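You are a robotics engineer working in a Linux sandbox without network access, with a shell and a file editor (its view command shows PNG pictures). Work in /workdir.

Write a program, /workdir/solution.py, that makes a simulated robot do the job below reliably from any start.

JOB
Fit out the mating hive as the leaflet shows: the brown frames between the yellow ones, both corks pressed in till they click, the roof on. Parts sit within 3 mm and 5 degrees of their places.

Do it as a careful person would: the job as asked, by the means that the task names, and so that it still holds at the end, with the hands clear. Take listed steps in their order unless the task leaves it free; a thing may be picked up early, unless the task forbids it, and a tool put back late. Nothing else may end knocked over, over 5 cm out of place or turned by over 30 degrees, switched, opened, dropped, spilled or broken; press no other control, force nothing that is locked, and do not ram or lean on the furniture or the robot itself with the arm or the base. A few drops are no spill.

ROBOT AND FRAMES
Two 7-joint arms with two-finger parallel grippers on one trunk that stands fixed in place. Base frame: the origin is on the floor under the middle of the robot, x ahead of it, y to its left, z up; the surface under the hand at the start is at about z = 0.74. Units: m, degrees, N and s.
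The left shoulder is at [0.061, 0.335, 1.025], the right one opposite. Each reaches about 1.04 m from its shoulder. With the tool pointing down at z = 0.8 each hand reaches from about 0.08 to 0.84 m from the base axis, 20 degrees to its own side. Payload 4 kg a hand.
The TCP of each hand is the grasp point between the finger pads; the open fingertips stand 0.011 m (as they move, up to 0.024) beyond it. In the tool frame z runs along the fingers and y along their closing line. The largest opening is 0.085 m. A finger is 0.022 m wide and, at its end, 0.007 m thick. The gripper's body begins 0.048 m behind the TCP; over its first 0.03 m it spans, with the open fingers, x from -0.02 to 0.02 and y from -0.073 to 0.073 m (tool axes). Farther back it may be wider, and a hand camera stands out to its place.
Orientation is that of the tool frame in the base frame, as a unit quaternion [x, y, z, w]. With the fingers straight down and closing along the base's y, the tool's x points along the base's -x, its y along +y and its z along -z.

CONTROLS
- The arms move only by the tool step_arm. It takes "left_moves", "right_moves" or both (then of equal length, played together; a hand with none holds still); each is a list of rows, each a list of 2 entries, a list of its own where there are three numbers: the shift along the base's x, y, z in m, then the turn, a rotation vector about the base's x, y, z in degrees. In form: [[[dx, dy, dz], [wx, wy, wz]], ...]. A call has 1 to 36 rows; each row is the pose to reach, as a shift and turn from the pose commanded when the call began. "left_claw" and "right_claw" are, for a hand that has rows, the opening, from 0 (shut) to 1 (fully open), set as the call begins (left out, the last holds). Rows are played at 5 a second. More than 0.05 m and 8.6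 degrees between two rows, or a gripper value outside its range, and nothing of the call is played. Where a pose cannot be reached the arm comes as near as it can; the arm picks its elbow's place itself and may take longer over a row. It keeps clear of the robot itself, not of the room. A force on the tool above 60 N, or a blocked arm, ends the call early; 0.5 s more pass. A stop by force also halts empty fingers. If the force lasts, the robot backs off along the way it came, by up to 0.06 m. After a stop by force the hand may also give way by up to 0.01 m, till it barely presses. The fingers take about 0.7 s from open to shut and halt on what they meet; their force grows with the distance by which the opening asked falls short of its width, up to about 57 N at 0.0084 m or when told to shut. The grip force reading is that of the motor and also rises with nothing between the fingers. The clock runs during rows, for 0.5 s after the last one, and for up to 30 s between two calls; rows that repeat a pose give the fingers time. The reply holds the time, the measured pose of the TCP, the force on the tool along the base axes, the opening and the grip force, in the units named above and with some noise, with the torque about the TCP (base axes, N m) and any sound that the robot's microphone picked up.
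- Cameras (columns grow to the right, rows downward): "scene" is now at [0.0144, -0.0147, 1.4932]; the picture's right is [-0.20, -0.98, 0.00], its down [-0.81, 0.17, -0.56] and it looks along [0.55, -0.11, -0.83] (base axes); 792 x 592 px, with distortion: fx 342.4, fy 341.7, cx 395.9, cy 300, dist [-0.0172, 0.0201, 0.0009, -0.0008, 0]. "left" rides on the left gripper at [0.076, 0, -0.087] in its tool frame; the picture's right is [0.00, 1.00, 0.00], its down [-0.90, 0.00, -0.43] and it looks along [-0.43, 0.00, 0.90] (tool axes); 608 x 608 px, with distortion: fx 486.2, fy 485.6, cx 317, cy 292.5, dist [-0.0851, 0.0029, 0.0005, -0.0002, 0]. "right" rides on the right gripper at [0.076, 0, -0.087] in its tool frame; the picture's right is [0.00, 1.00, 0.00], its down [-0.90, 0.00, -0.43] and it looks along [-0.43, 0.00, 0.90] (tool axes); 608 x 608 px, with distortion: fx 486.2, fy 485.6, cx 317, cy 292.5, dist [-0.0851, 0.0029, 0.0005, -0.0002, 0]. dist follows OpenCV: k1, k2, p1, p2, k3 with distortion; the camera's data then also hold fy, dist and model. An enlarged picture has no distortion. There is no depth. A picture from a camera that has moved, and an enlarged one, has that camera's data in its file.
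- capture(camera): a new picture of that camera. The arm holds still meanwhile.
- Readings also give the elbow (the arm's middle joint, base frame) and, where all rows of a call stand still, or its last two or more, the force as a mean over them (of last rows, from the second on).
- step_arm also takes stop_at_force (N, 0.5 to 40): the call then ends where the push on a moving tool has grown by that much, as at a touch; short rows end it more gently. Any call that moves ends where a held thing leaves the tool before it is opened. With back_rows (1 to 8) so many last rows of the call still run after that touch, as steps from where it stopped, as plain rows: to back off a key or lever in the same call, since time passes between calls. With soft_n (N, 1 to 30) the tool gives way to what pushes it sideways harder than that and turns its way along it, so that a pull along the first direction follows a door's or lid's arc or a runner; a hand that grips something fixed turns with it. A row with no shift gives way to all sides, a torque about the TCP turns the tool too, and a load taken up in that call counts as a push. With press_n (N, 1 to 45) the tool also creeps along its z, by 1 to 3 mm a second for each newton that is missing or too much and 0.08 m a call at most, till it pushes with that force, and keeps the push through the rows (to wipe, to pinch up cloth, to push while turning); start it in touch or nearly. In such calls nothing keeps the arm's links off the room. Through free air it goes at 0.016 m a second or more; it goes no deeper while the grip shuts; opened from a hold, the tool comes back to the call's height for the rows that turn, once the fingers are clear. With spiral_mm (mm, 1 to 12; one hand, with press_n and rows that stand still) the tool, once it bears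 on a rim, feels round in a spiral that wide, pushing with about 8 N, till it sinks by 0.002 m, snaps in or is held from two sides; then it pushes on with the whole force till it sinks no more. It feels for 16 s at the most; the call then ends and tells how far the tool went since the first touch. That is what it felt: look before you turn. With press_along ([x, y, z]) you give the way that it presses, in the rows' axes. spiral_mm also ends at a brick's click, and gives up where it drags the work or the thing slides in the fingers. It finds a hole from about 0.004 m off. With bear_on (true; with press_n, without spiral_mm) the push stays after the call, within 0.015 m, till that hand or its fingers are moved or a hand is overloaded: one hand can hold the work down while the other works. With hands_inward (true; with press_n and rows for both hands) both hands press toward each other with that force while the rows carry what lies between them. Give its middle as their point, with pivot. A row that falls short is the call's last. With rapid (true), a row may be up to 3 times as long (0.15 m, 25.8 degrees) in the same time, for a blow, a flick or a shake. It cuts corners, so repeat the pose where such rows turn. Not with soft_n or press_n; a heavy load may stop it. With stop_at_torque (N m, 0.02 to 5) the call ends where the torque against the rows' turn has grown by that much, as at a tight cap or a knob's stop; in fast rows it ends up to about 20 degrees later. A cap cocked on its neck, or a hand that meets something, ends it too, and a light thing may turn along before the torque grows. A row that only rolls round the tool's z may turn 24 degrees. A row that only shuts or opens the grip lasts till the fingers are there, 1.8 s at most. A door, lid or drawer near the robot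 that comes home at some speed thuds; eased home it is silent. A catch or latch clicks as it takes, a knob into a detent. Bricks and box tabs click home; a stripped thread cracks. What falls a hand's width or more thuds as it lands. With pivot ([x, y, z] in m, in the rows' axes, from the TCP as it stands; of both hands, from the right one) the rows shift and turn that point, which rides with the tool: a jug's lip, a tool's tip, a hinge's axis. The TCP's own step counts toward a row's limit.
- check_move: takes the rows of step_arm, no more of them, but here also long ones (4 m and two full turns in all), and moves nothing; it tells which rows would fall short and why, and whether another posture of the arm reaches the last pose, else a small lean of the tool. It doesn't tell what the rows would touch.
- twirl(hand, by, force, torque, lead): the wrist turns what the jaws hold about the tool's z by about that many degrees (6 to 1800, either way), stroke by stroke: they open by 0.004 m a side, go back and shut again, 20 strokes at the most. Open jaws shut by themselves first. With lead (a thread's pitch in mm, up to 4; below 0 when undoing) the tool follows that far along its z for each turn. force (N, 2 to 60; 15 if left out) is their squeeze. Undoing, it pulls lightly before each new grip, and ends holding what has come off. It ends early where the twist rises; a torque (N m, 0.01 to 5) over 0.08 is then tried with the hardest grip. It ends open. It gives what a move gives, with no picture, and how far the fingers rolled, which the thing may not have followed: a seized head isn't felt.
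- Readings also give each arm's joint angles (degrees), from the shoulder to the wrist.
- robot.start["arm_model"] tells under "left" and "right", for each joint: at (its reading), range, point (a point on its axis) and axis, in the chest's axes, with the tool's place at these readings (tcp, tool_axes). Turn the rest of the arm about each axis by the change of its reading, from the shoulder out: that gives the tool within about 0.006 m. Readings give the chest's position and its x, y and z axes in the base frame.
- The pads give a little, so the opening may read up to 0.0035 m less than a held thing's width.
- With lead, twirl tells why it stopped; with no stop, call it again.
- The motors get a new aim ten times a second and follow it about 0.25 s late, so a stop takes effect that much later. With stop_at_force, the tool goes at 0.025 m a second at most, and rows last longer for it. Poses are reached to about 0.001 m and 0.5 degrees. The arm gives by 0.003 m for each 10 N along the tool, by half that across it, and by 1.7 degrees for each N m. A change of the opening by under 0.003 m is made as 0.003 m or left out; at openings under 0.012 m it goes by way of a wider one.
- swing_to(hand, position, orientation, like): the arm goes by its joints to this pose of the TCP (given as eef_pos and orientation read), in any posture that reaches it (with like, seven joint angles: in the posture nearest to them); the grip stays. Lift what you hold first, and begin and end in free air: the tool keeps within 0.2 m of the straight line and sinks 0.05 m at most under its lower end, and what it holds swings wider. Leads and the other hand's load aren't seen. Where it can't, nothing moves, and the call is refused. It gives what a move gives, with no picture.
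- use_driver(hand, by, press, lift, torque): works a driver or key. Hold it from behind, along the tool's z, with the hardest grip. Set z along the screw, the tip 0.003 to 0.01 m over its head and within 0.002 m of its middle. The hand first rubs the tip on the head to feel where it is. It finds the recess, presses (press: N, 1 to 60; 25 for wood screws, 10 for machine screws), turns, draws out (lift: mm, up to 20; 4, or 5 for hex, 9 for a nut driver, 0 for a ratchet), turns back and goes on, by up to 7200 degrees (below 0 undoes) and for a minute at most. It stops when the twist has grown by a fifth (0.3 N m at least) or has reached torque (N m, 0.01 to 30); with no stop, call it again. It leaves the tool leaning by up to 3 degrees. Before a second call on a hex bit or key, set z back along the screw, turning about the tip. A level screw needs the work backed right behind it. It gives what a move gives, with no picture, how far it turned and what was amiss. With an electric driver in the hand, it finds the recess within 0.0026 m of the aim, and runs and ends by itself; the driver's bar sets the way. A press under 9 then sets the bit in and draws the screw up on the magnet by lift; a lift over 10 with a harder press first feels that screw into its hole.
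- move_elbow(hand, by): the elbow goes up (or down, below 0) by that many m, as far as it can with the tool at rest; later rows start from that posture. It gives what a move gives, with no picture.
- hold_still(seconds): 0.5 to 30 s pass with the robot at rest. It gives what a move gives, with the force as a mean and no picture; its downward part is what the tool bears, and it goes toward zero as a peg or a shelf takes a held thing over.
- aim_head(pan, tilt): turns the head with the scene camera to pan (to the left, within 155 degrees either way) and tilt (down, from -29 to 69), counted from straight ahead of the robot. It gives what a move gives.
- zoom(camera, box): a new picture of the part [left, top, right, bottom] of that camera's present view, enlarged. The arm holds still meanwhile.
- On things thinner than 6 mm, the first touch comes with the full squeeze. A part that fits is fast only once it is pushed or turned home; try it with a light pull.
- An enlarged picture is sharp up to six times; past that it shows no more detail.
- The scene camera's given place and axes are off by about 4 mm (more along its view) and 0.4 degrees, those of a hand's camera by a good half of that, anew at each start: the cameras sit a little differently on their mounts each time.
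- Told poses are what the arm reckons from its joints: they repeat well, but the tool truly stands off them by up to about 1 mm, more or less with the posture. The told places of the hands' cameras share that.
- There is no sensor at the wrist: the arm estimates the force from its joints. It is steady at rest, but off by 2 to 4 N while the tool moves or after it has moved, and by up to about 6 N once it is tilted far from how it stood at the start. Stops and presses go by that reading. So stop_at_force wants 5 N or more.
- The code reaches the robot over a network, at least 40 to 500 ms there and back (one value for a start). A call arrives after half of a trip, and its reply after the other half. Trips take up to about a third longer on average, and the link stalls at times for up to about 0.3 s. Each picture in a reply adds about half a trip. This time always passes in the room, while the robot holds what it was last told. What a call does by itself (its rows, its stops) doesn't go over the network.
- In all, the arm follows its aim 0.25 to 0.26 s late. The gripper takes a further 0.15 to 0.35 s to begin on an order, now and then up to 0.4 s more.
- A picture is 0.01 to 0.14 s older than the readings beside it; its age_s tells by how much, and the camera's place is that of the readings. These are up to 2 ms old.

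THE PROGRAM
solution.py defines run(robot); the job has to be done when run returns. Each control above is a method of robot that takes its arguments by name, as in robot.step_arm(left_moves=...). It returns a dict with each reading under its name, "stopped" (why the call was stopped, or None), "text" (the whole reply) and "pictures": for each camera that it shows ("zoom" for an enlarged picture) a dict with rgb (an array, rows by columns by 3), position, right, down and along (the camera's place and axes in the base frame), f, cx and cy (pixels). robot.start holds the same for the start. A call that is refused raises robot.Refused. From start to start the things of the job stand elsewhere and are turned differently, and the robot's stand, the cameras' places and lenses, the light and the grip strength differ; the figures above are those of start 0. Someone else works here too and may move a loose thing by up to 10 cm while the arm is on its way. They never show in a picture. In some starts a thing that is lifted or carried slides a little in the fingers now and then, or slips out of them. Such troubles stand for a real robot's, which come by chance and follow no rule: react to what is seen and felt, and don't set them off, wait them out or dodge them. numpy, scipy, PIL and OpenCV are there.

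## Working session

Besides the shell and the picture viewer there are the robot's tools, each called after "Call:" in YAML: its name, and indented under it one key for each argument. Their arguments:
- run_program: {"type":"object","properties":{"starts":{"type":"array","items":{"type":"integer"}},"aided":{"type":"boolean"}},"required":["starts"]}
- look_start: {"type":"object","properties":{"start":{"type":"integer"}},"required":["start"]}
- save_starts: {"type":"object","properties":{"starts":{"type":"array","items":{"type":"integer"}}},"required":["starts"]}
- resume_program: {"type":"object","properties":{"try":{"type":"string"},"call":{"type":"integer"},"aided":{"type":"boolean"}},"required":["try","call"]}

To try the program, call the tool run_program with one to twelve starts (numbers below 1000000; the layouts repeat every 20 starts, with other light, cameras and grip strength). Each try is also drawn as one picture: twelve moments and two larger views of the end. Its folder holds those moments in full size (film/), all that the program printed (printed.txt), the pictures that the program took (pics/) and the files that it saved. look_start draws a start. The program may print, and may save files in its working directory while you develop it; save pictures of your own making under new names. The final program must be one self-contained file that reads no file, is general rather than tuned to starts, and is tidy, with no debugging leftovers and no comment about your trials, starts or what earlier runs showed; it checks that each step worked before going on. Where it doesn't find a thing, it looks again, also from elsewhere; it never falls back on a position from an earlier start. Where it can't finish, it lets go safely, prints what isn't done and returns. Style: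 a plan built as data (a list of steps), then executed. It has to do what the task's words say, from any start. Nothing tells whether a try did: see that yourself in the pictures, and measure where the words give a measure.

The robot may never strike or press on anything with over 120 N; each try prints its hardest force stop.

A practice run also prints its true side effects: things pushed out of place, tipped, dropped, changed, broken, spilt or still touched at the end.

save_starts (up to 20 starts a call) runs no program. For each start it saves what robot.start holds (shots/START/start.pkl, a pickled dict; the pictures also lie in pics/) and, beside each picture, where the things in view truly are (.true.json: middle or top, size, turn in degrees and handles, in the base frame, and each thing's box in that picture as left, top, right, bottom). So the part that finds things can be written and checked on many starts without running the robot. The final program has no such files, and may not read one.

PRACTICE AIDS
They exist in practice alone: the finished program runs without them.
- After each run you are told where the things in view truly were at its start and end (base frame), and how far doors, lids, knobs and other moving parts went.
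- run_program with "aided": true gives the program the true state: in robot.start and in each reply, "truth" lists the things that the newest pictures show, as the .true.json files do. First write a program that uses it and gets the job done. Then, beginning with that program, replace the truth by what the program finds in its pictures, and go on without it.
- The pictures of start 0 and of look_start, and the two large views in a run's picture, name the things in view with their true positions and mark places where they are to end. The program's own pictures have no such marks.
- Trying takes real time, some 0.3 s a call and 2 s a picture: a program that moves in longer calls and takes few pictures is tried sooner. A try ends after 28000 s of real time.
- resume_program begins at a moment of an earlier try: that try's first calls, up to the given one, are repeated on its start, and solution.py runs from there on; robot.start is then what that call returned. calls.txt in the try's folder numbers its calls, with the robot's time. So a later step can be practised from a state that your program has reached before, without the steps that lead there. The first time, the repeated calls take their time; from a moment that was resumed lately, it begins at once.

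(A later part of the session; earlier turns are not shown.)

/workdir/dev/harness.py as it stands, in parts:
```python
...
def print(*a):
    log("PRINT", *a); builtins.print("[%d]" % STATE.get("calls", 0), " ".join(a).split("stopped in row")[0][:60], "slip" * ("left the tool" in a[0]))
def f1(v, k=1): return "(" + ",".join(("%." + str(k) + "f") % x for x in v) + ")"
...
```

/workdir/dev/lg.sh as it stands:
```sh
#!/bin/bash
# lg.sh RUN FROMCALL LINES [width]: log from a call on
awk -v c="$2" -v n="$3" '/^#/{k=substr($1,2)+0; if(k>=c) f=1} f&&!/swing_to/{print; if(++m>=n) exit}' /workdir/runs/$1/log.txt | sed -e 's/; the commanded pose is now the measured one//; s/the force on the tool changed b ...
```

```bash
cd /workdir && awk '/===== first cork/{f=1} f' runs/020_start115/log.txt | grep -v swing_to | sed -e 's/; the commanded pose is now the measured one//; s/the force on the tool changed by as much as was asked/force/; s/stopped in row/row/' | cut -c1-200 | sed -n 14,85p
```

```text
  > put first cork left cost 0.7 (0, 0, 16) tilt 0 strain 0.3 crowd 0.4 drop 0 swivel 0
#339 t705 L n13 d(234.3,-70.4,119.5)  at(496,-144,935) err(0.4,0.2,0.1) 0.2deg F(1,-1,-2) gap31.9 j(44,53,-11,45,8,83,-45)
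   fit156 tol1.5 first cork 0.64 mv0.8/1.7 e(-0.8,0.3,-0.8) inhand(-0.6,0.0,0.3,0.1,-1.7,0.0)
   fit157 tol1.5 hive 0.75 mv0.7/0.1 e(0.4,-0.2,-0.1)/-0.1 | crown board 0.78 mv0.4/0.3 e(-0.2,-0.3,0.2)/-0.1
   fit158 tol0.8 hive 0.75 mv0.1/0.1 e(0.2,-0.2,-0.0)/-0.1 | crown board 0.78 mv0.1/0.0 e(-0.3,-0.3,0.1)/-0.1 | first cork 0.63 mv0.5/0.2 e(-0.6,0.3,-0.4) inhand(-0.4,0.0,-0.2,0.0,-1.6,0.0)
#343 t711 L n17 d(0.2,0.0,-21.4) force=8.0 at(496,-143,912) err(-0.3,0.4,-0.7) 0.0deg F(0,-2,0) gap31.9
   fit159 tol1.5 first cork 0.61 mv0.5/0.2 e(-0.1,0.4,-1.0) inhand(-0.5,0.1,0.3,0.0,-1.8,0.0)
   fit160 tol1.5 hive 0.74 mv0.2/0.1 e(0.3,-0.1,-0.0)/-0.1 | crown board 0.76 mv0.3/0.1 e(-0.1,-0.1,-0.1)/-0.2
   fit161 tol0.8 hive 0.74 mv0.1/0.0 e(0.3,-0.0,-0.0)/-0.1 | crown board 0.76 mv0.1/0.0 e(-0.1,-0.1,-0.1)/-0.2 | first cork 0.61 mv0.4/0.1 e(0.1,0.4,-0.6) inhand(-0.2,0.1,-0.0,0.0,-1.7,0.0)
#347 t716 L n12 d(-0.0,0.3,-14.4) force=8.0 at(496,-144,901) err(-0.0,-0.4,2.6) 0.1deg F(1,-1,4) gap31.9
#348 t718 L n1 d(0.0,0.0,0.0) claw=0.44 at(496,-144,901) err(0.1,-0.2,2.0) 0.2deg F(2,-1,-0) gap37.6
#349 t720 L n9 d(0.0,0.0,80.0)  at(496,-143,979) err(0.1,0.5,-1.0) 0.2deg F(1,-1,-1) gap37.6
   fit162 tol1.5 hive 0.68 mv0.1/0.0 e(0.4,0.0,-0.2)/-0.1 | crown board 0.77 mv0.1/0.1 e(-0.1,-0.0,-0.1)/-0.2 | first cork 0.69 mv1.8/1.0 e(-0.3,0.3,-0.5)
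===== done first cork False miss 1.7 mm 1.0 deg
===== first cork cpu 78
  > press
#353 t724 L n3 d(0.7,-0.3,1.9)  at(497,-144,980) err(0.1,0.2,-1.0) 0.3deg F(2,-1,-0) gap37.6
   fit163 tol1.5 hive 0.74 mv0.1/0.0 e(0.4,-0.1,-0.2)/-0.1 | crown board 0.77 mv0.1/0.0 e(-0.1,-0.1,-0.1)/-0.2 | first cork 0.68 mv0.1/0.6 e(-0.3,0.2,-0.4)
#357 t727 L n1 d(0.0,0.0,0.0) claw=0.0 at(497,-144,980) err(0.1,0.2,-0.7) 0.3deg F(2,-1,-0) gap0.0
#358 t728 L n3 d(0.1,-0.2,-57.6)  at(497,-144,923) err(0.4,0.3,-0.1) 0.4deg F(1,1,1) gap0.0
#359 t732 L n14 d(-0.1,-0.1,-20.0) force=8.0 at(497,-144,912) err(0.2,0.0,9.1) 0.3deg F(0,-1,2) gap0.0 STOP row 13 (left hand): force; the commanded pose now lies on the row's line, as far along as th
#360 t733 L n3 d(0.0,0.0,-2.0)  at(497,-144,912) err(0.0,-0.1,1.9) 0.1deg F(0,-0,4) gap0.0
#361 t734 L n3 d(0.0,0.0,-2.0)  at(497,-144,912) err(0.0,-0.1,3.5) 0.1deg F(-0,0,6) gap0.0
#362 t735 L n3 d(0.0,0.0,-2.0)  at(497,-144,912) err(-0.0,-0.2,4.8) 0.1deg F(-1,1,9) gap0.0
#363 t736 L n3 d(0.0,0.0,-2.0)  at(497,-144,912) err(-0.0,-0.2,6.7) 0.2deg F(-2,2,12) gap0.0
#364 t738 L n3 d(0.0,0.0,-2.0)  at(497,-144,912) err(-0.0,-0.2,8.7) 0.3deg F(-2,3,14) gap0.0
#365 t739 L n3 d(0.0,0.0,-2.0)  at(497,-144,912) err(-0.0,-0.3,10.7) 0.3deg F(-3,4,17) gap0.0
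#366 t740 L n3 d(0.0,0.0,-2.0)  at(497,-144,912) err(-0.0,-0.3,12.6) 0.4deg F(-2,4,19) gap0.0
#367 t741 L n3 d(0.0,0.0,-2.0)  at(497,-144,912) err(-0.0,-0.3,14.6) 0.4deg F(-3,5,22) gap0.0
#368 t742 L n3 d(0.0,0.0,-2.0)  at(497,-144,912) err(0.1,-0.4,16.5) 0.4deg F(-5,6,24) gap0.0
#369 t744 L n3 d(0.0,0.0,-2.0)  at(497,-144,912) err(0.1,-0.5,18.5) 0.6deg F(-4,6,27) gap0.0
#370 t745 L n3 d(0.0,0.0,-2.0)  at(497,-144,912) err(0.1,-0.5,20.5) 0.6deg F(-5,7,30) gap0.0
#371 t746 L n3 d(0.0,0.0,-2.0)  at(497,-144,912) err(0.1,-0.5,22.4) 0.8deg F(-5,6,32) gap0.0
#372 t749 L n9 d(0.0,0.0,81.8)  at(497,-144,970) err(-0.2,0.0,-1.5) 0.1deg F(2,-0,-2) gap0.0
#373 t750 L n1 d(0.0,0.0,0.0) claw=1.0 at(497,-144,970) err(-0.1,0.0,-1.2) 0.1deg F(2,-0,-1) gap85.2
   fit164 tol1.5 hive 0.75 mv0.3/0.0 e(0.5,-0.4,-0.1)/-0.1 | crown board 0.77 mv0.3/0.0 e(-0.0,-0.4,0.0)/-0.1 | first cork 0.68 mv0.5/0.4 e(0.2,0.0,-0.3)
===== done first cork False miss 1.9 mm 2.1 deg
===== first cork cpu 79
  > press
#377 t754 L n3 d(-0.6,-0.2,10.7)  at(496,-144,980) err(-0.7,0.1,-1.5) 0.5deg F(2,-1,-1) gap85.2
   fit165 tol1.5 hive 0.75 mv0.3/0.0 e(0.2,-0.4,-0.1)/-0.1 | crown board 0.77 mv0.3/0.0 e(-0.3,-0.5,0.0)/-0.1 | first cork 0.68 mv0.3/0.2 e(-0.1,-0.0,-0.3)
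#381 t757 L n1 d(0.0,0.0,0.0) claw=0.0 at(496,-144,981) err(-0.3,0.2,0.0) 0.4deg F(1,-1,-1) gap0.0
#382 t758 L n3 d(-0.1,-0.1,-57.7)  at(496,-144,923) err(-0.4,-0.2,-0.3) 0.3deg F(2,-0,0) gap0.0
#383 t762 L n14 d(0.1,0.0,-19.9) force=8.0 at(496,-145,912) err(-0.2,-0.7,8.9) 0.3deg F(1,0,1) gap0.0 STOP row 13 (left hand): force; the commanded pose now lies on the row's line, as far along as the
#384 t763 L n3 d(0.0,0.0,-2.0)  at(496,-145,912) err(0.0,0.2,1.9) 0.1deg F(1,0,3) gap0.0
#385 t764 L n3 d(0.0,0.0,-2.0)  at(496,-145,912) err(0.2,-0.0,3.5) 0.1deg F(1,1,5) gap0.0
#386 t766 L n3 d(0.0,0.0,-2.0)  at(496,-145,912) err(0.3,0.1,4.8) 0.3deg F(0,0,8) gap0.0
#387 t767 L n3 d(0.0,0.0,-2.0)  at(496,-145,912) err(0.4,0.1,6.7) 0.3deg F(-0,1,10) gap0.0
#388 t768 L n3 d(0.0,0.0,-2.0)  at(497,-145,912) err(0.5,-0.0,8.7) 0.2deg F(-2,3,13) gap0.0
#389 t769 L n3 d(0.0,0.0,-2.0)  at(497,-145,912) err(0.5,0.1,10.7) 0.4deg F(-2,2,16) gap0.0
#390 t770 L n3 d(0.0,0.0,-2.0)  at(497,-145,912) err(0.5,-0.0,12.6) 0.4deg F(-2,3,18) gap0.0
#391 t772 L n3 d(0.0,0.0,-2.0)  at(497,-145,912) err(0.5,-0.0,14.6) 0.5deg F(-3,4,21) gap0.0
#392 t773 L n3 d(0.0,0.0,-2.0)  at(497,-145,912) err(0.5,-0.0,16.5) 0.5deg F(-3,4,24) gap0.0
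#393 t774 L n3 d(0.0,0.0,-2.0)  at(497,-145,912) err(0.5,-0.1,18.5) 0.6deg F(-4,5,26) gap0.0
#394 t775 L n3 d(0.0,0.0,-2.0)  at(497,-145,912) err(0.5,-0.1,20.5) 0.7deg F(-3,5,28) gap0.0
#395 t777 L n3 d(0.0,0.0,-2.0)  at(497,-145,912) err(0.5,-0.2,22.4) 0.8deg F(-4,6,31) gap0.0
#396 t779 L n9 d(0.0,0.0,82.1)  at(496,-145,970) err(-0.3,0.3,-1.1) 0.1deg F(2,-0,-1) gap0.0
#397 t781 L n1 d(0.0,0.0,0.0) claw=1.0 at(496,-145,970) err(-0.2,0.2,-0.8) 0.1deg F(2,-0,-0) gap85.2
   fit166 tol1.5 hive 0.74 mv0.7/0.0 e(0.8,-0.7,-0.1)/-0.0 | crown board 0.78 mv0.7/0.0 e(0.3,0.3,0.0)/-0.1 | first cork 0.67 mv0.8/0.2 e(-0.3,0.2,-0.3)
===== done first cork False miss 1.9 mm 2.4 deg
===== first cork cpu 80
  > press
#401 t784 L n3 d(1.1,0.7,10.4)  at(497,-143,980) err(0.1,1.1,-1.1) 0.3deg F(2,-1,0) gap85.2
   fit167 tol1.5 hive 0.74 mv0.3/0.0 e(0.8,-0.4,-0.2)/-0.1 | crown board 0.77 mv0.2/0.0 e(0.3,0.5,-0.1)/-0.1 | first cork 0.69 mv0.3/0.1 e(-0.3,0.4,-0.3)
#405 t788 L n1 d(0.0,0.0,0.0) claw=0.0 at(497,-143,980) err(0.1,0.8,-0.8) 0.2deg F(2,-1,0) gap0.0
#406 t789 L n3 d(-0.0,-0.1,-57.6)  at(497,-144,923) err(0.3,-0.1,-0.2) 0.3deg F(0,-1,1) gap0.0
#407 t792 L n14 d(-0.1,0.0,-20.0) force=8.0 at(497,-144,912) err(0.3,-0.6,8.9) 0.4deg F(2,0,2) gap0.0 STOP row 13 (left hand): force; the commanded pose now lies on the row's line, as far along as the
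#408 t794 L n3 d(0.0,0.0,-2.0)  at(497,-144,912) err(-0.1,0.1,1.9) 0.1deg F(1,0,4) gap0.0
#409 t795 L n3 d(0.0,0.0,-2.0)  at(498,-144,912) err(0.1,-0.1,3.5) 0.2deg F(1,0,7) gap0.0
#410 t796 L n3 d(0.0,0.0,-2.0)  at(498,-144,912) err(0.3,-0.1,4.8) 0.4deg F(1,0,9) gap0.0
#411 t797 L n3 d(0.0,0.0,-2.0)  at(498,-145,912) err(0.4,-0.2,6.7) 0.5deg F(-0,1,11) gap0.0
#412 t799 L n3 d(0.0,0.0,-2.0)  at(498,-145,912) err(0.4,-0.3,8.7) 0.5deg F(-1,2,14) gap0.0
```

```bash
cd /workdir && grep -n "===== done .* cork" runs/020_start118/log.txt | head -8; awk '/===== second cork/{f=1} f' runs/020_start118/log.txt | grep -A14 -m1 "STOP row" | cut -c1-110 | tail -4; for r in 114 119 109 117 113; do grep -B0 "snap" runs/020_start$r/log.txt | cut -c1-120; done; dev/lg.sh 020_start116 40 40 200
```

```text
401:===== done first cork False miss 1.7 mm 0.5 deg
421:===== done first cork True miss 0.5 mm 0.9 deg
449:===== done second cork False miss 2.0 mm 1.0 deg
472:===== done second cork False miss 2.0 mm 2.1 deg
495:===== done second cork False miss 2.0 mm 2.5 deg
518:===== done second cork False miss 2.0 mm 2.7 deg
541:===== done second cork False miss 2.0 mm 2.8 deg
564:===== done second cork False miss 2.0 mm 2.8 deg
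#443 t1054 R n3 d(0.0,0.0,-2.0)  at(636,-14,911) err(0.2,-0.1,14.2) 0.3deg F(-4,-2,23) gap0.0 {'heard': 'snap'}
--
#492 t1142 R n3 d(0.0,0.0,-2.0)  at(626,-172,911) err(0.2,0.0,14.3) 0.5deg F(-7,-1,24) gap0.0 {'heard': 'snap'}
#421 t920 L n3 d(0.0,0.0,-2.0)  at(598,179,911) err(0.2,0.1,14.3) 0.5deg F(-8,3,24) gap0.0 {'heard': 'snap'}
--
#470 t1013 R n3 d(0.0,0.0,-2.0)  at(601,21,911) err(0.4,0.1,10.9) 0.4deg F(-6,-3,15) gap0.0 {'heard': 'snap'}
#511 t962 L n3 d(0.0,0.0,-2.0)  at(551,31,911) err(-0.3,0.1,21.4) 0.4deg F(-7,6,33) gap0.0 {'heard': 'snap'}
--
#562 t1049 R n3 d(0.0,0.0,-2.0)  at(560,-126,911) err(-0.2,0.1,18.4) 0.3deg F(-9,-4,34) gap0.0 {'heard': 'snap'}
#427 t1051 L n3 d(0.0,0.0,-2.0)  at(486,-20,911) err(0.3,-0.2,21.7) 0.6deg F(-6,8,35) gap0.0 {'heard': 'snap'}
--
#483 t1148 L n3 d(0.0,0.0,-2.0)  at(480,-178,911) err(0.1,-0.2,19.4) 0.6deg F(-6,6,27) gap0.0 {'heard': 'snap'}
#417 t922 R n3 d(0.0,0.0,-2.0)  at(550,-138,910) err(-0.4,-0.1,20.2) 0.4deg F(-7,-8,38) gap0.0 {'heard': 'snap'}
--
#467 t1013 L n3 d(0.0,0.0,-2.0)  at(531,19,911) err(-0.1,0.3,16.4) 0.5deg F(-8,5,27) gap0.0 {'heard': 'snap'}
#43 t98 R n1 d(0.0,0.0,0.0) claw=0.86 at(280,-550,1120) err(0.1,0.0,-0.1) 0.0deg F(2,1,1) gap73.2
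#44 t103 R n20 d(264.9,605.4,-202.0)  at(545,56,918) err(-0.4,0.6,0.3) 0.2deg F(0,-1,1) gap73.2 j(15,51,-49,67,37,69,1)
   fit27 tol1.5 entrance gate 0.74 mv0.6/0.1 e(-0.2,1.0,0.6)/0.1
#47 t112 R n36 d(0.7,-0.2,-123.6) force=8.0 at(546,55,794) err(0.1,-0.2,0.0) 0.2deg F(1,-0,2) gap73.2 j(16,60,-44,74,43,54,-4)
#48 t113 R n1 d(-0.0,0.0,-1.5) force=8.0 at(546,55,793) err(-0.0,-0.1,0.6) 0.2deg F(1,-1,1) gap73.2
   fit28 tol1.5 entrance gate 0.69 mv0.5/0.1 e(-0.3,0.6,0.7)/0.2
#51 t118 R n16 d(1.6,2.6,-24.8) force=8.0 at(547,58,768) err(-0.6,0.6,-0.4) 0.3deg F(1,-2,2) gap73.2
#52 t120 R n1 d(0.0,0.0,0.0) claw=0.0 at(554,59,783) err(6.6,1.5,15.3) 1.3deg F(6,-2,17) gap4.0
#53 t122 R n1 d(0.0,0.0,0.0) claw=0.86 at(554,59,783) err(6.5,1.5,15.2) 1.3deg F(2,-3,1) gap73.6
#54 t123 R n2 d(-8.0,-4.6,9.6)  at(540,53,778) err(-6.2,-1.4,-14.5) 1.3deg F(2,-3,0) gap73.6
#55 t124 R n2 d(6.2,1.4,14.5)  at(545,55,793) err(-0.4,0.6,0.1) 0.4deg F(0,-1,0) gap73.6
PRINT entrance gate: the fingers did not close on it
#56 t126 R n8 d(0.0,0.0,113.2)  at(546,55,905) err(0.0,0.1,-0.6) 0.2deg F(2,-2,2) gap73.6 j(15,52,-48,67,38,68,1)
===== entrance gate cpu 37
  > take entrance gate right cost 6.4 (0, -2, 30) tilt 8 strain 2.4 crowd 0.9 drop 0 swivel 24
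#57 t132 R n20 d(-265.6,-604.6,214.1)  at(279,-550,1120) err(-0.7,0.0,-0.1) 0.3deg F(2,-3,2) gap73.6 j(-69,0,-23,93,0,87,25)
#61 t136 R n1 d(0.0,0.0,0.0) claw=0.86 at(280,-550,1120) err(0.0,0.0,0.0) 0.0deg F(2,-3,2) gap73.6
#62 t141 R n20 d(266.2,604.1,-202.2)  at(546,54,917) err(0.4,-0.2,-0.7) 0.1deg F(2,-3,1) gap73.6 j(16,51,-47,66,35,68,2)
   fit29 tol1.5 entrance gate 0.05 mv1.2/1.0 e(9.1,-12.5,-7.4)/23.2
   fit30 tol4 entrance gate 0.09 mv6.0/0.6 e(9.8,-5.4,-7.4)/24.8
   search31 on_table entrance gate 0.21 (542,80,746) yaw 152 up(0.00,0.92,0.39) e(2.8,5.3,-7.4)/0.9 0.5s
PRINT entrance gate: the entrance gate is not where it was
===== entrance gate cpu 39
#65 t147 R n20 d(-265.7,-604.5,202.5)  at(280,-551,1121) err(-0.2,-0.8,0.6) 0.3deg F(2,-0,0) gap73.6 j(-64,0,-19,93,0,87,25)
   change 260 marks (551,73,740)
#70 t155 L n17 d(312.3,-498.2,-13.2)  at(592,51,1106) err(-0.0,-0.2,-0.6) 0.4deg F(-1,-0,-1) gap85.2 j(20,33,-15,52,9,84,-5)
   fit32 tol1.5 hive 0.74 mv1.2/0.1 e(0.4,-0.8,0.0)/-0.2
   fit33 tol1.5 frame holder 0.57 mv1.1/0.1 e(-0.6,-0.0,0.0)/0.1
   fit34 tol1.5 feeder 0.45 mv1.2/0.1 e(-0.5,-0.4,-0.3)/-0.4
   fit35 tol4 feeder 0.45 mv1.2/0.1 e(-0.5,-0.4,-0.3)/-0.4
   fit36 tol1.5 gate rest 0.63 mv1.2/0.0 e(-0.2,-0.3,-0.2)/-0.0
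   fit37 tol1.5 first cork 0.61 mv1.0/0.0 e(0.4,-0.0,-0.1)
   fit38 tol1.5 second cork 0.61 mv0.8/0.1 e(0.2,-0.6,-0.1)
   search39 on_table entrance gate 0.57 (539,75,753) yaw 151 up(0.71,0.71,0.00) e(0.3,-0.5,-0.4)/-0.0 3.0s
   search39 on_table entrance gate 0.57 (539,75,753) yaw 151 up(0.71,0.71,0.00) e(0.3,-0.5,-0.4)/-0.0 2.9s
   search39 at entrance gate 0.57 (539,75,752) yaw 151 up(0.71,0.71,0.01) e(0.4,-0.5,-0.6)/0.4 0.1s
#73 t166 L n11 d(-46.3,29.3,-182.2)  at(546,81,924) err(-0.4,0.7,-0.1) 0.2deg F(-0,0,0) gap85.2 j(37,35,5,81,10,60,-79)
   search40 on_table entrance gate 0.58 (539,74,753) yaw 151 up(0.71,0.71,0.00) e(0.2,-0.5,-0.3)/0.1 3.4s
   search40 at entrance gate 0.58 (539,74,753) yaw 151 up(0.71,0.71,0.00) e(0.2,-0.5,-0.4)/0.3 0.2s
   search40 anyhow entrance gate 0.58 (539,74,753) yaw 151 up(0.71,0.71,0.00) e(0.2,-0.5,-0.4)/0.3 40.2s
```

```bash
cd /workdir && dev/lg.sh 020_start116 160 44 200
```

```text
#160 t375 R n1 d(-0.0,0.1,-1.5) force=8.0 at(414,159,873) err(0.3,-0.3,0.5) 0.1deg F(1,-2,1) gap12.7
   fit67 tol1.5 feeder 0.51 mv0.5/0.2 e(-0.3,-0.0,-0.0)/-0.1
   fit68 tol4 feeder 0.51 mv0.5/0.2 e(-0.3,-0.0,-0.0)/-0.1
   search69 on_table feeder 0.51 (444,165,790) yaw -90 up(-0.00,-0.00,1.00) e(-0.3,0.0,-0.1)/-0.0 0.6s
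#163 t380 R n16 d(-0.2,3.1,-24.5) force=8.0 at(413,163,848) err(-0.4,0.2,-0.2) 0.3deg F(2,-1,1) gap12.7
#164 t382 R n1 d(0.0,0.0,0.0) claw=0.0 at(413,163,848) err(-0.3,0.1,-0.1) 0.2deg F(1,-1,1) gap4.0
#165 t384 R n7 d(0.0,0.0,40.0)  at(414,162,888) err(0.3,-0.5,0.4) 0.2deg F(2,-1,0) gap4.0
===== feeder cpu 103
  > put feeder right cost 0.0 (0, 30.1, 92) tilt 8 strain 0.0 crowd 0.0 drop 0 swivel 0
#166 t385 R n29 d(186.8,-369.6,92.0)  at(424,144,1009) err(-176.6,350.5,28.9) 172.3deg F(2,-1,1) gap0.0 j(26,48,-58,59,35,83,8) STOP row 6 (right hand): the held thing left the tool {'heard': 'thud'}
PRINT feeder: the right hand did not get where it should (row 6 (right hand): the held thing left the tool)
===== feeder cpu 103
#167 t390 R n21 d(-143.7,-693.6,111.3)  at(280,-550,1120) err(-0.3,0.1,0.1) 0.2deg F(1,-2,2) gap0.0 j(-64,0,-19,93,0,87,25)
   change 867 marks (404,142,742)
#172 t398 L n14 d(164.6,-429.8,-13.4)  at(445,120,1107) err(-0.0,-0.1,-0.3) 0.3deg F(-0,1,-1) gap11.6 j(15,9,-16,87,3,72,-3)
#173 t400 L n1 d(0.0,0.0,0.0) claw=1.0 at(445,120,1107) err(-0.0,0.1,-0.2) 0.3deg F(-0,1,-1) gap84.8
   fit70 tol1.5 float 0.56 mv0.9/0.3 e(-0.5,0.6,-0.1)/0.2
   fit71 tol1.5 gate rest 0.49 mv2.6/1.9 e(0.2,0.1,-0.1)/-0.1
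   fit72 tol4 gate rest 0.49 mv2.6/1.9 e(0.2,0.1,-0.1)/-0.1
   fit73 tol1.5 first cork 0.63 mv1.0/0.0 e(-0.4,0.5,0.0)
   search74 on_table feeder 0.25 (406,151,762) yaw 10 up(1.00,0.00,-0.00) e(3.8,5.1,-12.8)/84.8 2.8s
   search74 on_table feeder 0.23 (403,151,762) yaw -68 up(1.00,0.00,0.00) e(1.2,4.8,-13.1)/6.9 2.5s
   search74 at feeder 0.55 (401,146,775) yaw 109 up(0.96,-0.02,0.28) e(-0.7,-0.3,0.2)/4.4 0.1s
   search74 anyhow feeder 0.57 (401,146,775) yaw 109 up(0.96,0.02,-0.27) e(-0.7,-0.1,0.0)/4.3 35.2s
   search74 anyhow feeder 0.57 (401,146,775) yaw -71 up(-0.96,-0.02,-0.27) e(-0.7,-0.1,0.0)/4.3 37.7s
#176 t434 L n13 d(-33.1,35.3,-141.5)  at(412,155,966) err(0.7,0.2,0.5) 0.3deg F(-0,2,-1) gap84.8 j(28,15,-9,107,17,57,-88)
   search75 on_table feeder 0.28 (399,148,762) yaw 75 up(1.00,0.00,0.00) e(-3.4,2.3,-12.9)/-29.6 3.8s
   search75 at feeder 0.56 (401,146,776) yaw -69 up(-0.96,-0.03,-0.28) e(-0.8,-0.3,0.7)/6.3 0.3s
   search75 anyhow feeder 0.56 (401,146,776) yaw -69 up(-0.96,-0.03,-0.28) e(-0.8,-0.3,0.7)/5.9 34.5s
===== feeder cpu 221
PRINT feeder: no hand can bring it to its place
===== feeder cpu 301
#179 t468 L n14 d(-131.6,395.0,154.5)  at(280,550,1119) err(-0.5,0.1,-0.7) 0.3deg F(-1,-2,1) gap84.8 j(-11,-2,34,94,1,87,25)
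   change 869 marks (405,139,741)
#184 t476 L n14 d(166.0,-433.1,-13.5)  at(446,116,1107) err(-0.1,-0.5,-0.2) 0.5deg F(-1,0,0) gap84.8 j(5,11,-29,86,6,73,-6)
   fit76 tol1.5 float 0.57 mv0.3/0.0 e(-0.2,0.7,-0.1)/0.2
   fit77 tol1.5 gate rest 0.49 mv0.3/0.0 e(0.5,0.0,-0.1)/-0.0
   fit78 tol4 gate rest 0.49 mv0.3/0.0 e(0.5,-0.0,-0.2)/-0.1
   fit79 tol1.5 first cork 0.66 mv0.4/0.0 e(-0.2,0.1,0.0)
   search80 on_table feeder 0.26 (406,152,762) yaw 4 up(1.00,-0.00,0.00) e(3.6,5.8,-12.8)/79.2 2.8s
   search80 on_table feeder 0.23 (404,151,762) yaw -61 up(1.00,0.00,0.00) e(1.5,4.6,-13.0)/13.9 2.8s
   search80 at feeder 0.29 (402,148,771) yaw 110 up(1.00,-0.00,-0.09) e(0.3,2.4,-3.8)/5.0 0.1s
   search80 anyhow feeder 0.59 (402,146,775) yaw 109 up(0.96,0.02,-0.28) e(-0.4,-0.3,-0.3)/4.4 34.8s
   search80 anyhow feeder 0.59 (402,146,775) yaw 109 up(0.96,0.02,-0.28) e(-0.4,-0.2,-0.3)/4.4 31.9s
```

```bash
cd /workdir && cat dev/lib.py dev/show.py dev/t_plan.py dev/t_fallen.py; python3 dev/show.py 020_start116 2 600 75:0 75:1 75:2 28:0 2>&1 | tail -3
```

```text
import json, glob, pickle, time, sys, os
from types import SimpleNamespace as NS
for f in sorted(glob.glob('/workdir/src/*.py')): exec(compile(open(f).read(),f,'exec'))
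np.set_printoptions(suppress=True,linewidth=160)
exec('def load'+open('/workdir/dev/dims.py').read().split('def load')[1])
TKINDS={'mating hive':HIVE,'frame holder':HOLDER,'foundation frame':YELLOW_FRAME,'comb frame':BROWN_FRAME,'queen grid':GRID,'syrup feeder':FEEDER,'feeder float':FLOAT,'entrance gate':GATE,'crown board':BOARD,'hive roof':ROOF,'feed hole cork':CORK,'gate rest':REST,'leaflet':LEAFLET}
def true_pose(t):
    k=TKINDS[t['name']]; mid=k.shape.middle.copy()
    if t['name']=='leaflet': mid[1]=0
    return shift(*t['centre'])@turn('z',t['yaw'])@turn('x',t['tilt'] if t['name']=='entrance gate' else 0)@shift(*-mid)
def truth(s):
    T={}
    for c in ['scene','left','right']:
        for t in json.load(open(f'/workdir/shots/{s}/pics/000_{c}.true.json'))['things']:
            if t['name'] in TKINDS: T[(t['name'],tuple(t['centre']))]=t
    out=[]
    for t in T.values():
        o=T_(TKINDS[t['name']].shape,true_pose(t)); o.name=t['name']; out.append(o)
    return out
def start_views(s):
    d=pickle.load(open(f'/workdir/shots/{s}/start.pkl','rb'))
    V={c:View(c,p,Mount()) for c,p in d['pictures'].items()}
    bl=[(sh,pose(d[h+'_eef_pos'],Rotation.from_quat(d[h+'_orientation']).as_matrix())) for h in ('left','right') for sh in gripper_shapes(85)]
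    for c,v in V.items(): v.blockers=bl; v.name=f'{s}{c}'
    return V,d
LEAF={0:(0.879,-0.179,-91),1:(0.837,0.039,-82),3:(0.819,0.001,-85),5:(0.887,0.066,-93),6:(0.836,-0.104,-90),7:(0.833,-0.089,-90),10:(0.929,0.035,-82),13:(0.843,-0.026,-87),14:(0.936,-0.056,-95),16:(0.903,-0.115,-88),17:(0.808,-0.099,-88),19:(0.945,-0.001,-98),9:(0.799,0,-78)}
_truth=truth
def truth(s):
    s%=20; out=_truth(s); names=[t.name for t in out]
    def add(name,c,yaw,tilt=0):
        if name not in names:
            o=T_(TKINDS[name].shape,true_pose(dict(name=name,centre=c,yaw=yaw,tilt=tilt))); o.name=name; out.append(o)
    if s in LEAF: add('leaflet',[*LEAF[s][:2],0.873],LEAF[s][2])
    if s==19: add('entrance gate',[0.757,0.043,0.745],150,67)
    if s==16: add('frame holder',[0.679,0.124,0.802],-90)
    return out
class FakeRobot:
    class Refused(Exception): pass
def survey_views(s):
    recs=pickle.load(open(f'/workdir/survey/{s}/survey.pkl','rb'))
    files=[f[:-4] for f in sorted(glob.glob(f'/workdir/survey/{s}/*.png')) if '/000_' not in f]
    rb=FakeRobot(); rb.start=pickle.load(open(f'/workdir/shots/{s}/start.pkl','rb')); rig=Rig(rb); V=[]
    for r,f in zip(recs,files):
        d=json.load(open(f+'.json')); d['rgb']=cv2.imread(f+'.png')[:,:,::-1]; rig.reading=r['reading']
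        v=rig.view(r['camera'],d); v.name=f'{s} '+f.split('/')[-1]; V.append(v)
    return rig,V
SURVEYED=[0,1,3,5,6,7,10,13,14,16,17,19]
class Run:
    def __init__(s,name):
        s.dir=sorted(glob.glob(f'/workdir/runs/{name}*'))[0]; d=pickle.load(open(s.dir+'/fits.pkl','rb')); s.fits,s.pics=d['fits'],d['pics']
        s.files=sorted([f[:-4] for f in glob.glob(s.dir+'/pics/*.png') if '/000_' not in f],key=lambda f:int(f.split('/')[-1].split('_')[0]))
        rb=FakeRobot(); rb.start=pickle.load(open('/workdir/shots/0/start.pkl','rb')); rb.start['chest position']=s.pics[0]['reading']['chest position']; s.rig=Rig(rb)
    def view(s,i,nudge=None,error=None,cast=None):
        f=s.files[i]; d=json.load(open(f+'.json')); d['rgb']=cv2.imread(f+'.png')[:,:,::-1]; s.rig.reading=s.pics[i]['reading']
        v=s.rig.view(s.pics[i]['camera'],d); v.name='%s #%d'%(f.split('/')[-1],s.pics[i]['call'])
        if nudge is not None: v.nudge=nudge; v.mount.error=error; v.mount.cast=cast
        return v
    def fit(s,n,key='state'):
        F=s.fits[n]; V=[s.view(*x) for x in F['views']]; th={}
        for name,T,c,lie in F[key]:
            th[name]=t=Thing(name,KINDS[name]); t.offset=T; t.lie=lie
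        for name,T,c,lie in F[key]:
            if c in th: th[name].pass_to(th[c])
            elif c:
                h=[h for h in s.rig.hands if h.name==c][0]; th[name].pass_to(h); k=KINDS[name]
                g=min(k.grasps,key=lambda g:(lambda a:a[0]/MM+a[1])(apart(inverse(g.tool),th[name].offset))); h.grip=NS(grasp=g,part=th[name],swivel=0,in_hand=inverse(g.tool))
        return Bench(s.rig,list(th.values())),[th[n] for n in F['names']],V
sys.tracebacklimit=4
# show.py run cols size fit[:view]... -> /tmp/show.png (crop round the fitted things)
exec(open('/workdir/dev/lib.py').read())
R=Run(sys.argv[1]); cols=int(sys.argv[2]); size=int(sys.argv[3]); ims=[]
for a in sys.argv[4:]:
    if a[0]=='p':
        i=min(range(len(R.pics)),key=lambda i:abs(R.pics[i]['call']-int(a[1:]))); v=R.view(i); im=cv2.imread(R.files[i]+'.png'); k=size/max(im.shape[:2]); im=cv2.resize(im,None,fx=k,fy=k,interpolation=cv2.INTER_AREA); cv2.putText(im,v.name,(4,14),0,0.5,(0,255,255),1); ims.append(im); continue
    n,_,k=a.partition(':'); b,things,V=R.fit(int(n))
    for v in ([V[int(k)]] if k else V):
        px=v.project(apply(things[-1].pose,things[-1].shape.corners)); lo=np.clip(px.min(0)-25,0,v.size-40); hi=np.clip(px.max(0)+25,40,v.size); sc=min(4,size/(hi-lo).max())
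        im=overlay(v,things,sc,[t for t in b.things if t not in things]); lo,hi=(lo*sc).astype(int),(hi*sc).astype(int)
        im=im[lo[1]:hi[1],lo[0]:hi[0]].copy(); cv2.putText(im,f'fit{n} '+v.name,(4,14),0,0.5,(0,255,255),1); ims.append(im)
montage(ims,cols,'/tmp/show.png')
exec(open('/workdir/dev/lib.py').read())
NAMES={'mating hive':['hive'],'frame holder':['frame holder'],'foundation frame':['first yellow frame','second yellow frame'],'comb frame':['first brown frame','second brown frame'],'queen grid':['queen grid'],'syrup feeder':['feeder'],'feeder float':['float'],'entrance gate':['entrance gate'],'crown board':['crown board'],'hive roof':['roof'],'feed hole cork':['first cork','second cork'],'gate rest':['gate rest'],'leaflet':['leaflet']}
def world(s):
    rb=FakeRobot(); rb.start=pickle.load(open(f'/workdir/shots/{s}/start.pkl','rb')); rig=Rig(rb); th={}
    for t in truth(s):
        n=[n for n in NAMES[t.name] if n not in th][0]; th[n]=o=Thing(n,KINDS[n]); o.offset=t.pose
    for st in PLAN: th[st.part].seat=Seat(th[st.base],pose(np.array(st.place)*MM),st.way_in)
    for n in th:
        if 'frame' in n and n!='frame holder' or n=='queen grid': th[n].pass_to(th['frame holder'])
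    b=Bench(rig,list(th.values())); b.area=ConvexHull([t.middle[:2] for t in th.values() if t.name!='leaflet']).equations
    return rig,b,th
def d(o):
    if isinstance(o,Carry): return 'carry'+o.hand.name[0]+str(o.grasp.hold.point).replace(' ','')
    return '%s%d:%.1f+%.1f'%(o.hand.name[0],np.degrees(np.arccos(-o.tool[2,2].clip(-1,1)))+.5,o.strain,o.crowding)+('d%d'%(o.drop*1000) if o.drop else '')+(str(o.grasp.hold.point).replace(' ','') if o.grasp not in o.part.kind.grasps else '')
def tell(r):
    if r.then is None: return 'NONE'
    return ('H' if r.then.hand is not r.first.hand else '')+('T' if isinstance(r.then,Option) and not r.then.snug else '')+' %.1f '%r.cost+d(r.first)+' '+d(r.then)
if __name__=='__main__':
  for s in map(int,sys.argv[1:]):
    rig,b,th=world(s); out=[]; t0=time.time()
    for st in PLAN:
        p=th[st.part]; r=route(p,rig.hands,placed(b.others(p)),b.area)
        if r.cost>12:
            m=make_room(p,rig.hands,b.others(p),b.laden,b.area,0.11); out.append('ROOM %.1f %s %s %s'%(m.cost,m.first and m.first.part.name,m.first and d(m.first),m.first and (m.then.along*1000).round()))
        if r.cost>4 or st is PLAN[0]: out.append(p.name.split()[-1]+' '+tell(r))
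        p.carrier=p.seat.base; p.pose=p.seat.pose
    print(s,'%.0fs'%(time.time()-t0),' | '.join(out),flush=True)
exec(open('/workdir/dev/t_plan.py').read().split("if __name__")[0])
rng=np.random.default_rng(int(sys.argv[1])); N=int(sys.argv[2])
for name in sys.argv[3:]:
    name,_,which=name.partition(':'); name=name.replace('_',' ')
    for li,lie in enumerate(KINDS[name].lies):
        if which and str(li) not in which: continue
        res=[]; t0=time.time()
        for _ in range(N):
            s=int(rng.integers(20)); rig,b,th=world(s); p=th[name]
            for st in PLAN:
                if st.part==name: break
                q=th[st.part]; q.carrier=q.seat.base; q.pose=q.seat.pose
            a,z=p.middle[:2],p.seat.pose[:2,3]
            p.pass_to(None)
            while True:
                xy=a+(z-a)*rng.random()+rng.normal(0,0.05,2); p.offset=shift(*xy,TABLE)@turn('z',rng.uniform(0,360))@lie
                if clearance(placed([p]),placed(b.others(p)),False)>0.002: break
            r=route(p,rig.hands,placed(b.others(p)),b.area)
            res.append(tell(r).split()[0 if r.then is None or tell(r)[0]!=' ' else 0] if r.then is None else (tell(r).split(' ')[0]+('C' if isinstance(r.then,Carry) else '') or 'D')+'%.0f'%r.cost)
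            if r.cost>12: m=make_room(p,rig.hands,b.others(p),b.laden,b.area,0.11); res[-1]='R%.0f/%s/%.0f/%d'%(m.cost,m.then.thing.name[-4:],1000*np.linalg.norm(m.then.along),m.then.degrees) if m.first else 'NONE'
            if res[-1]=='NONE': res[-1]+='(%d:%.2f,%.2f,c%d)'%(s,*xy,1000*clearance(placed([p]),placed(b.others(p)),False))
        print(name,li,(-lie[2,:3]).round(1)+0,'%.0fs'%(time.time()-t0),' '.join(res),flush=True)
```

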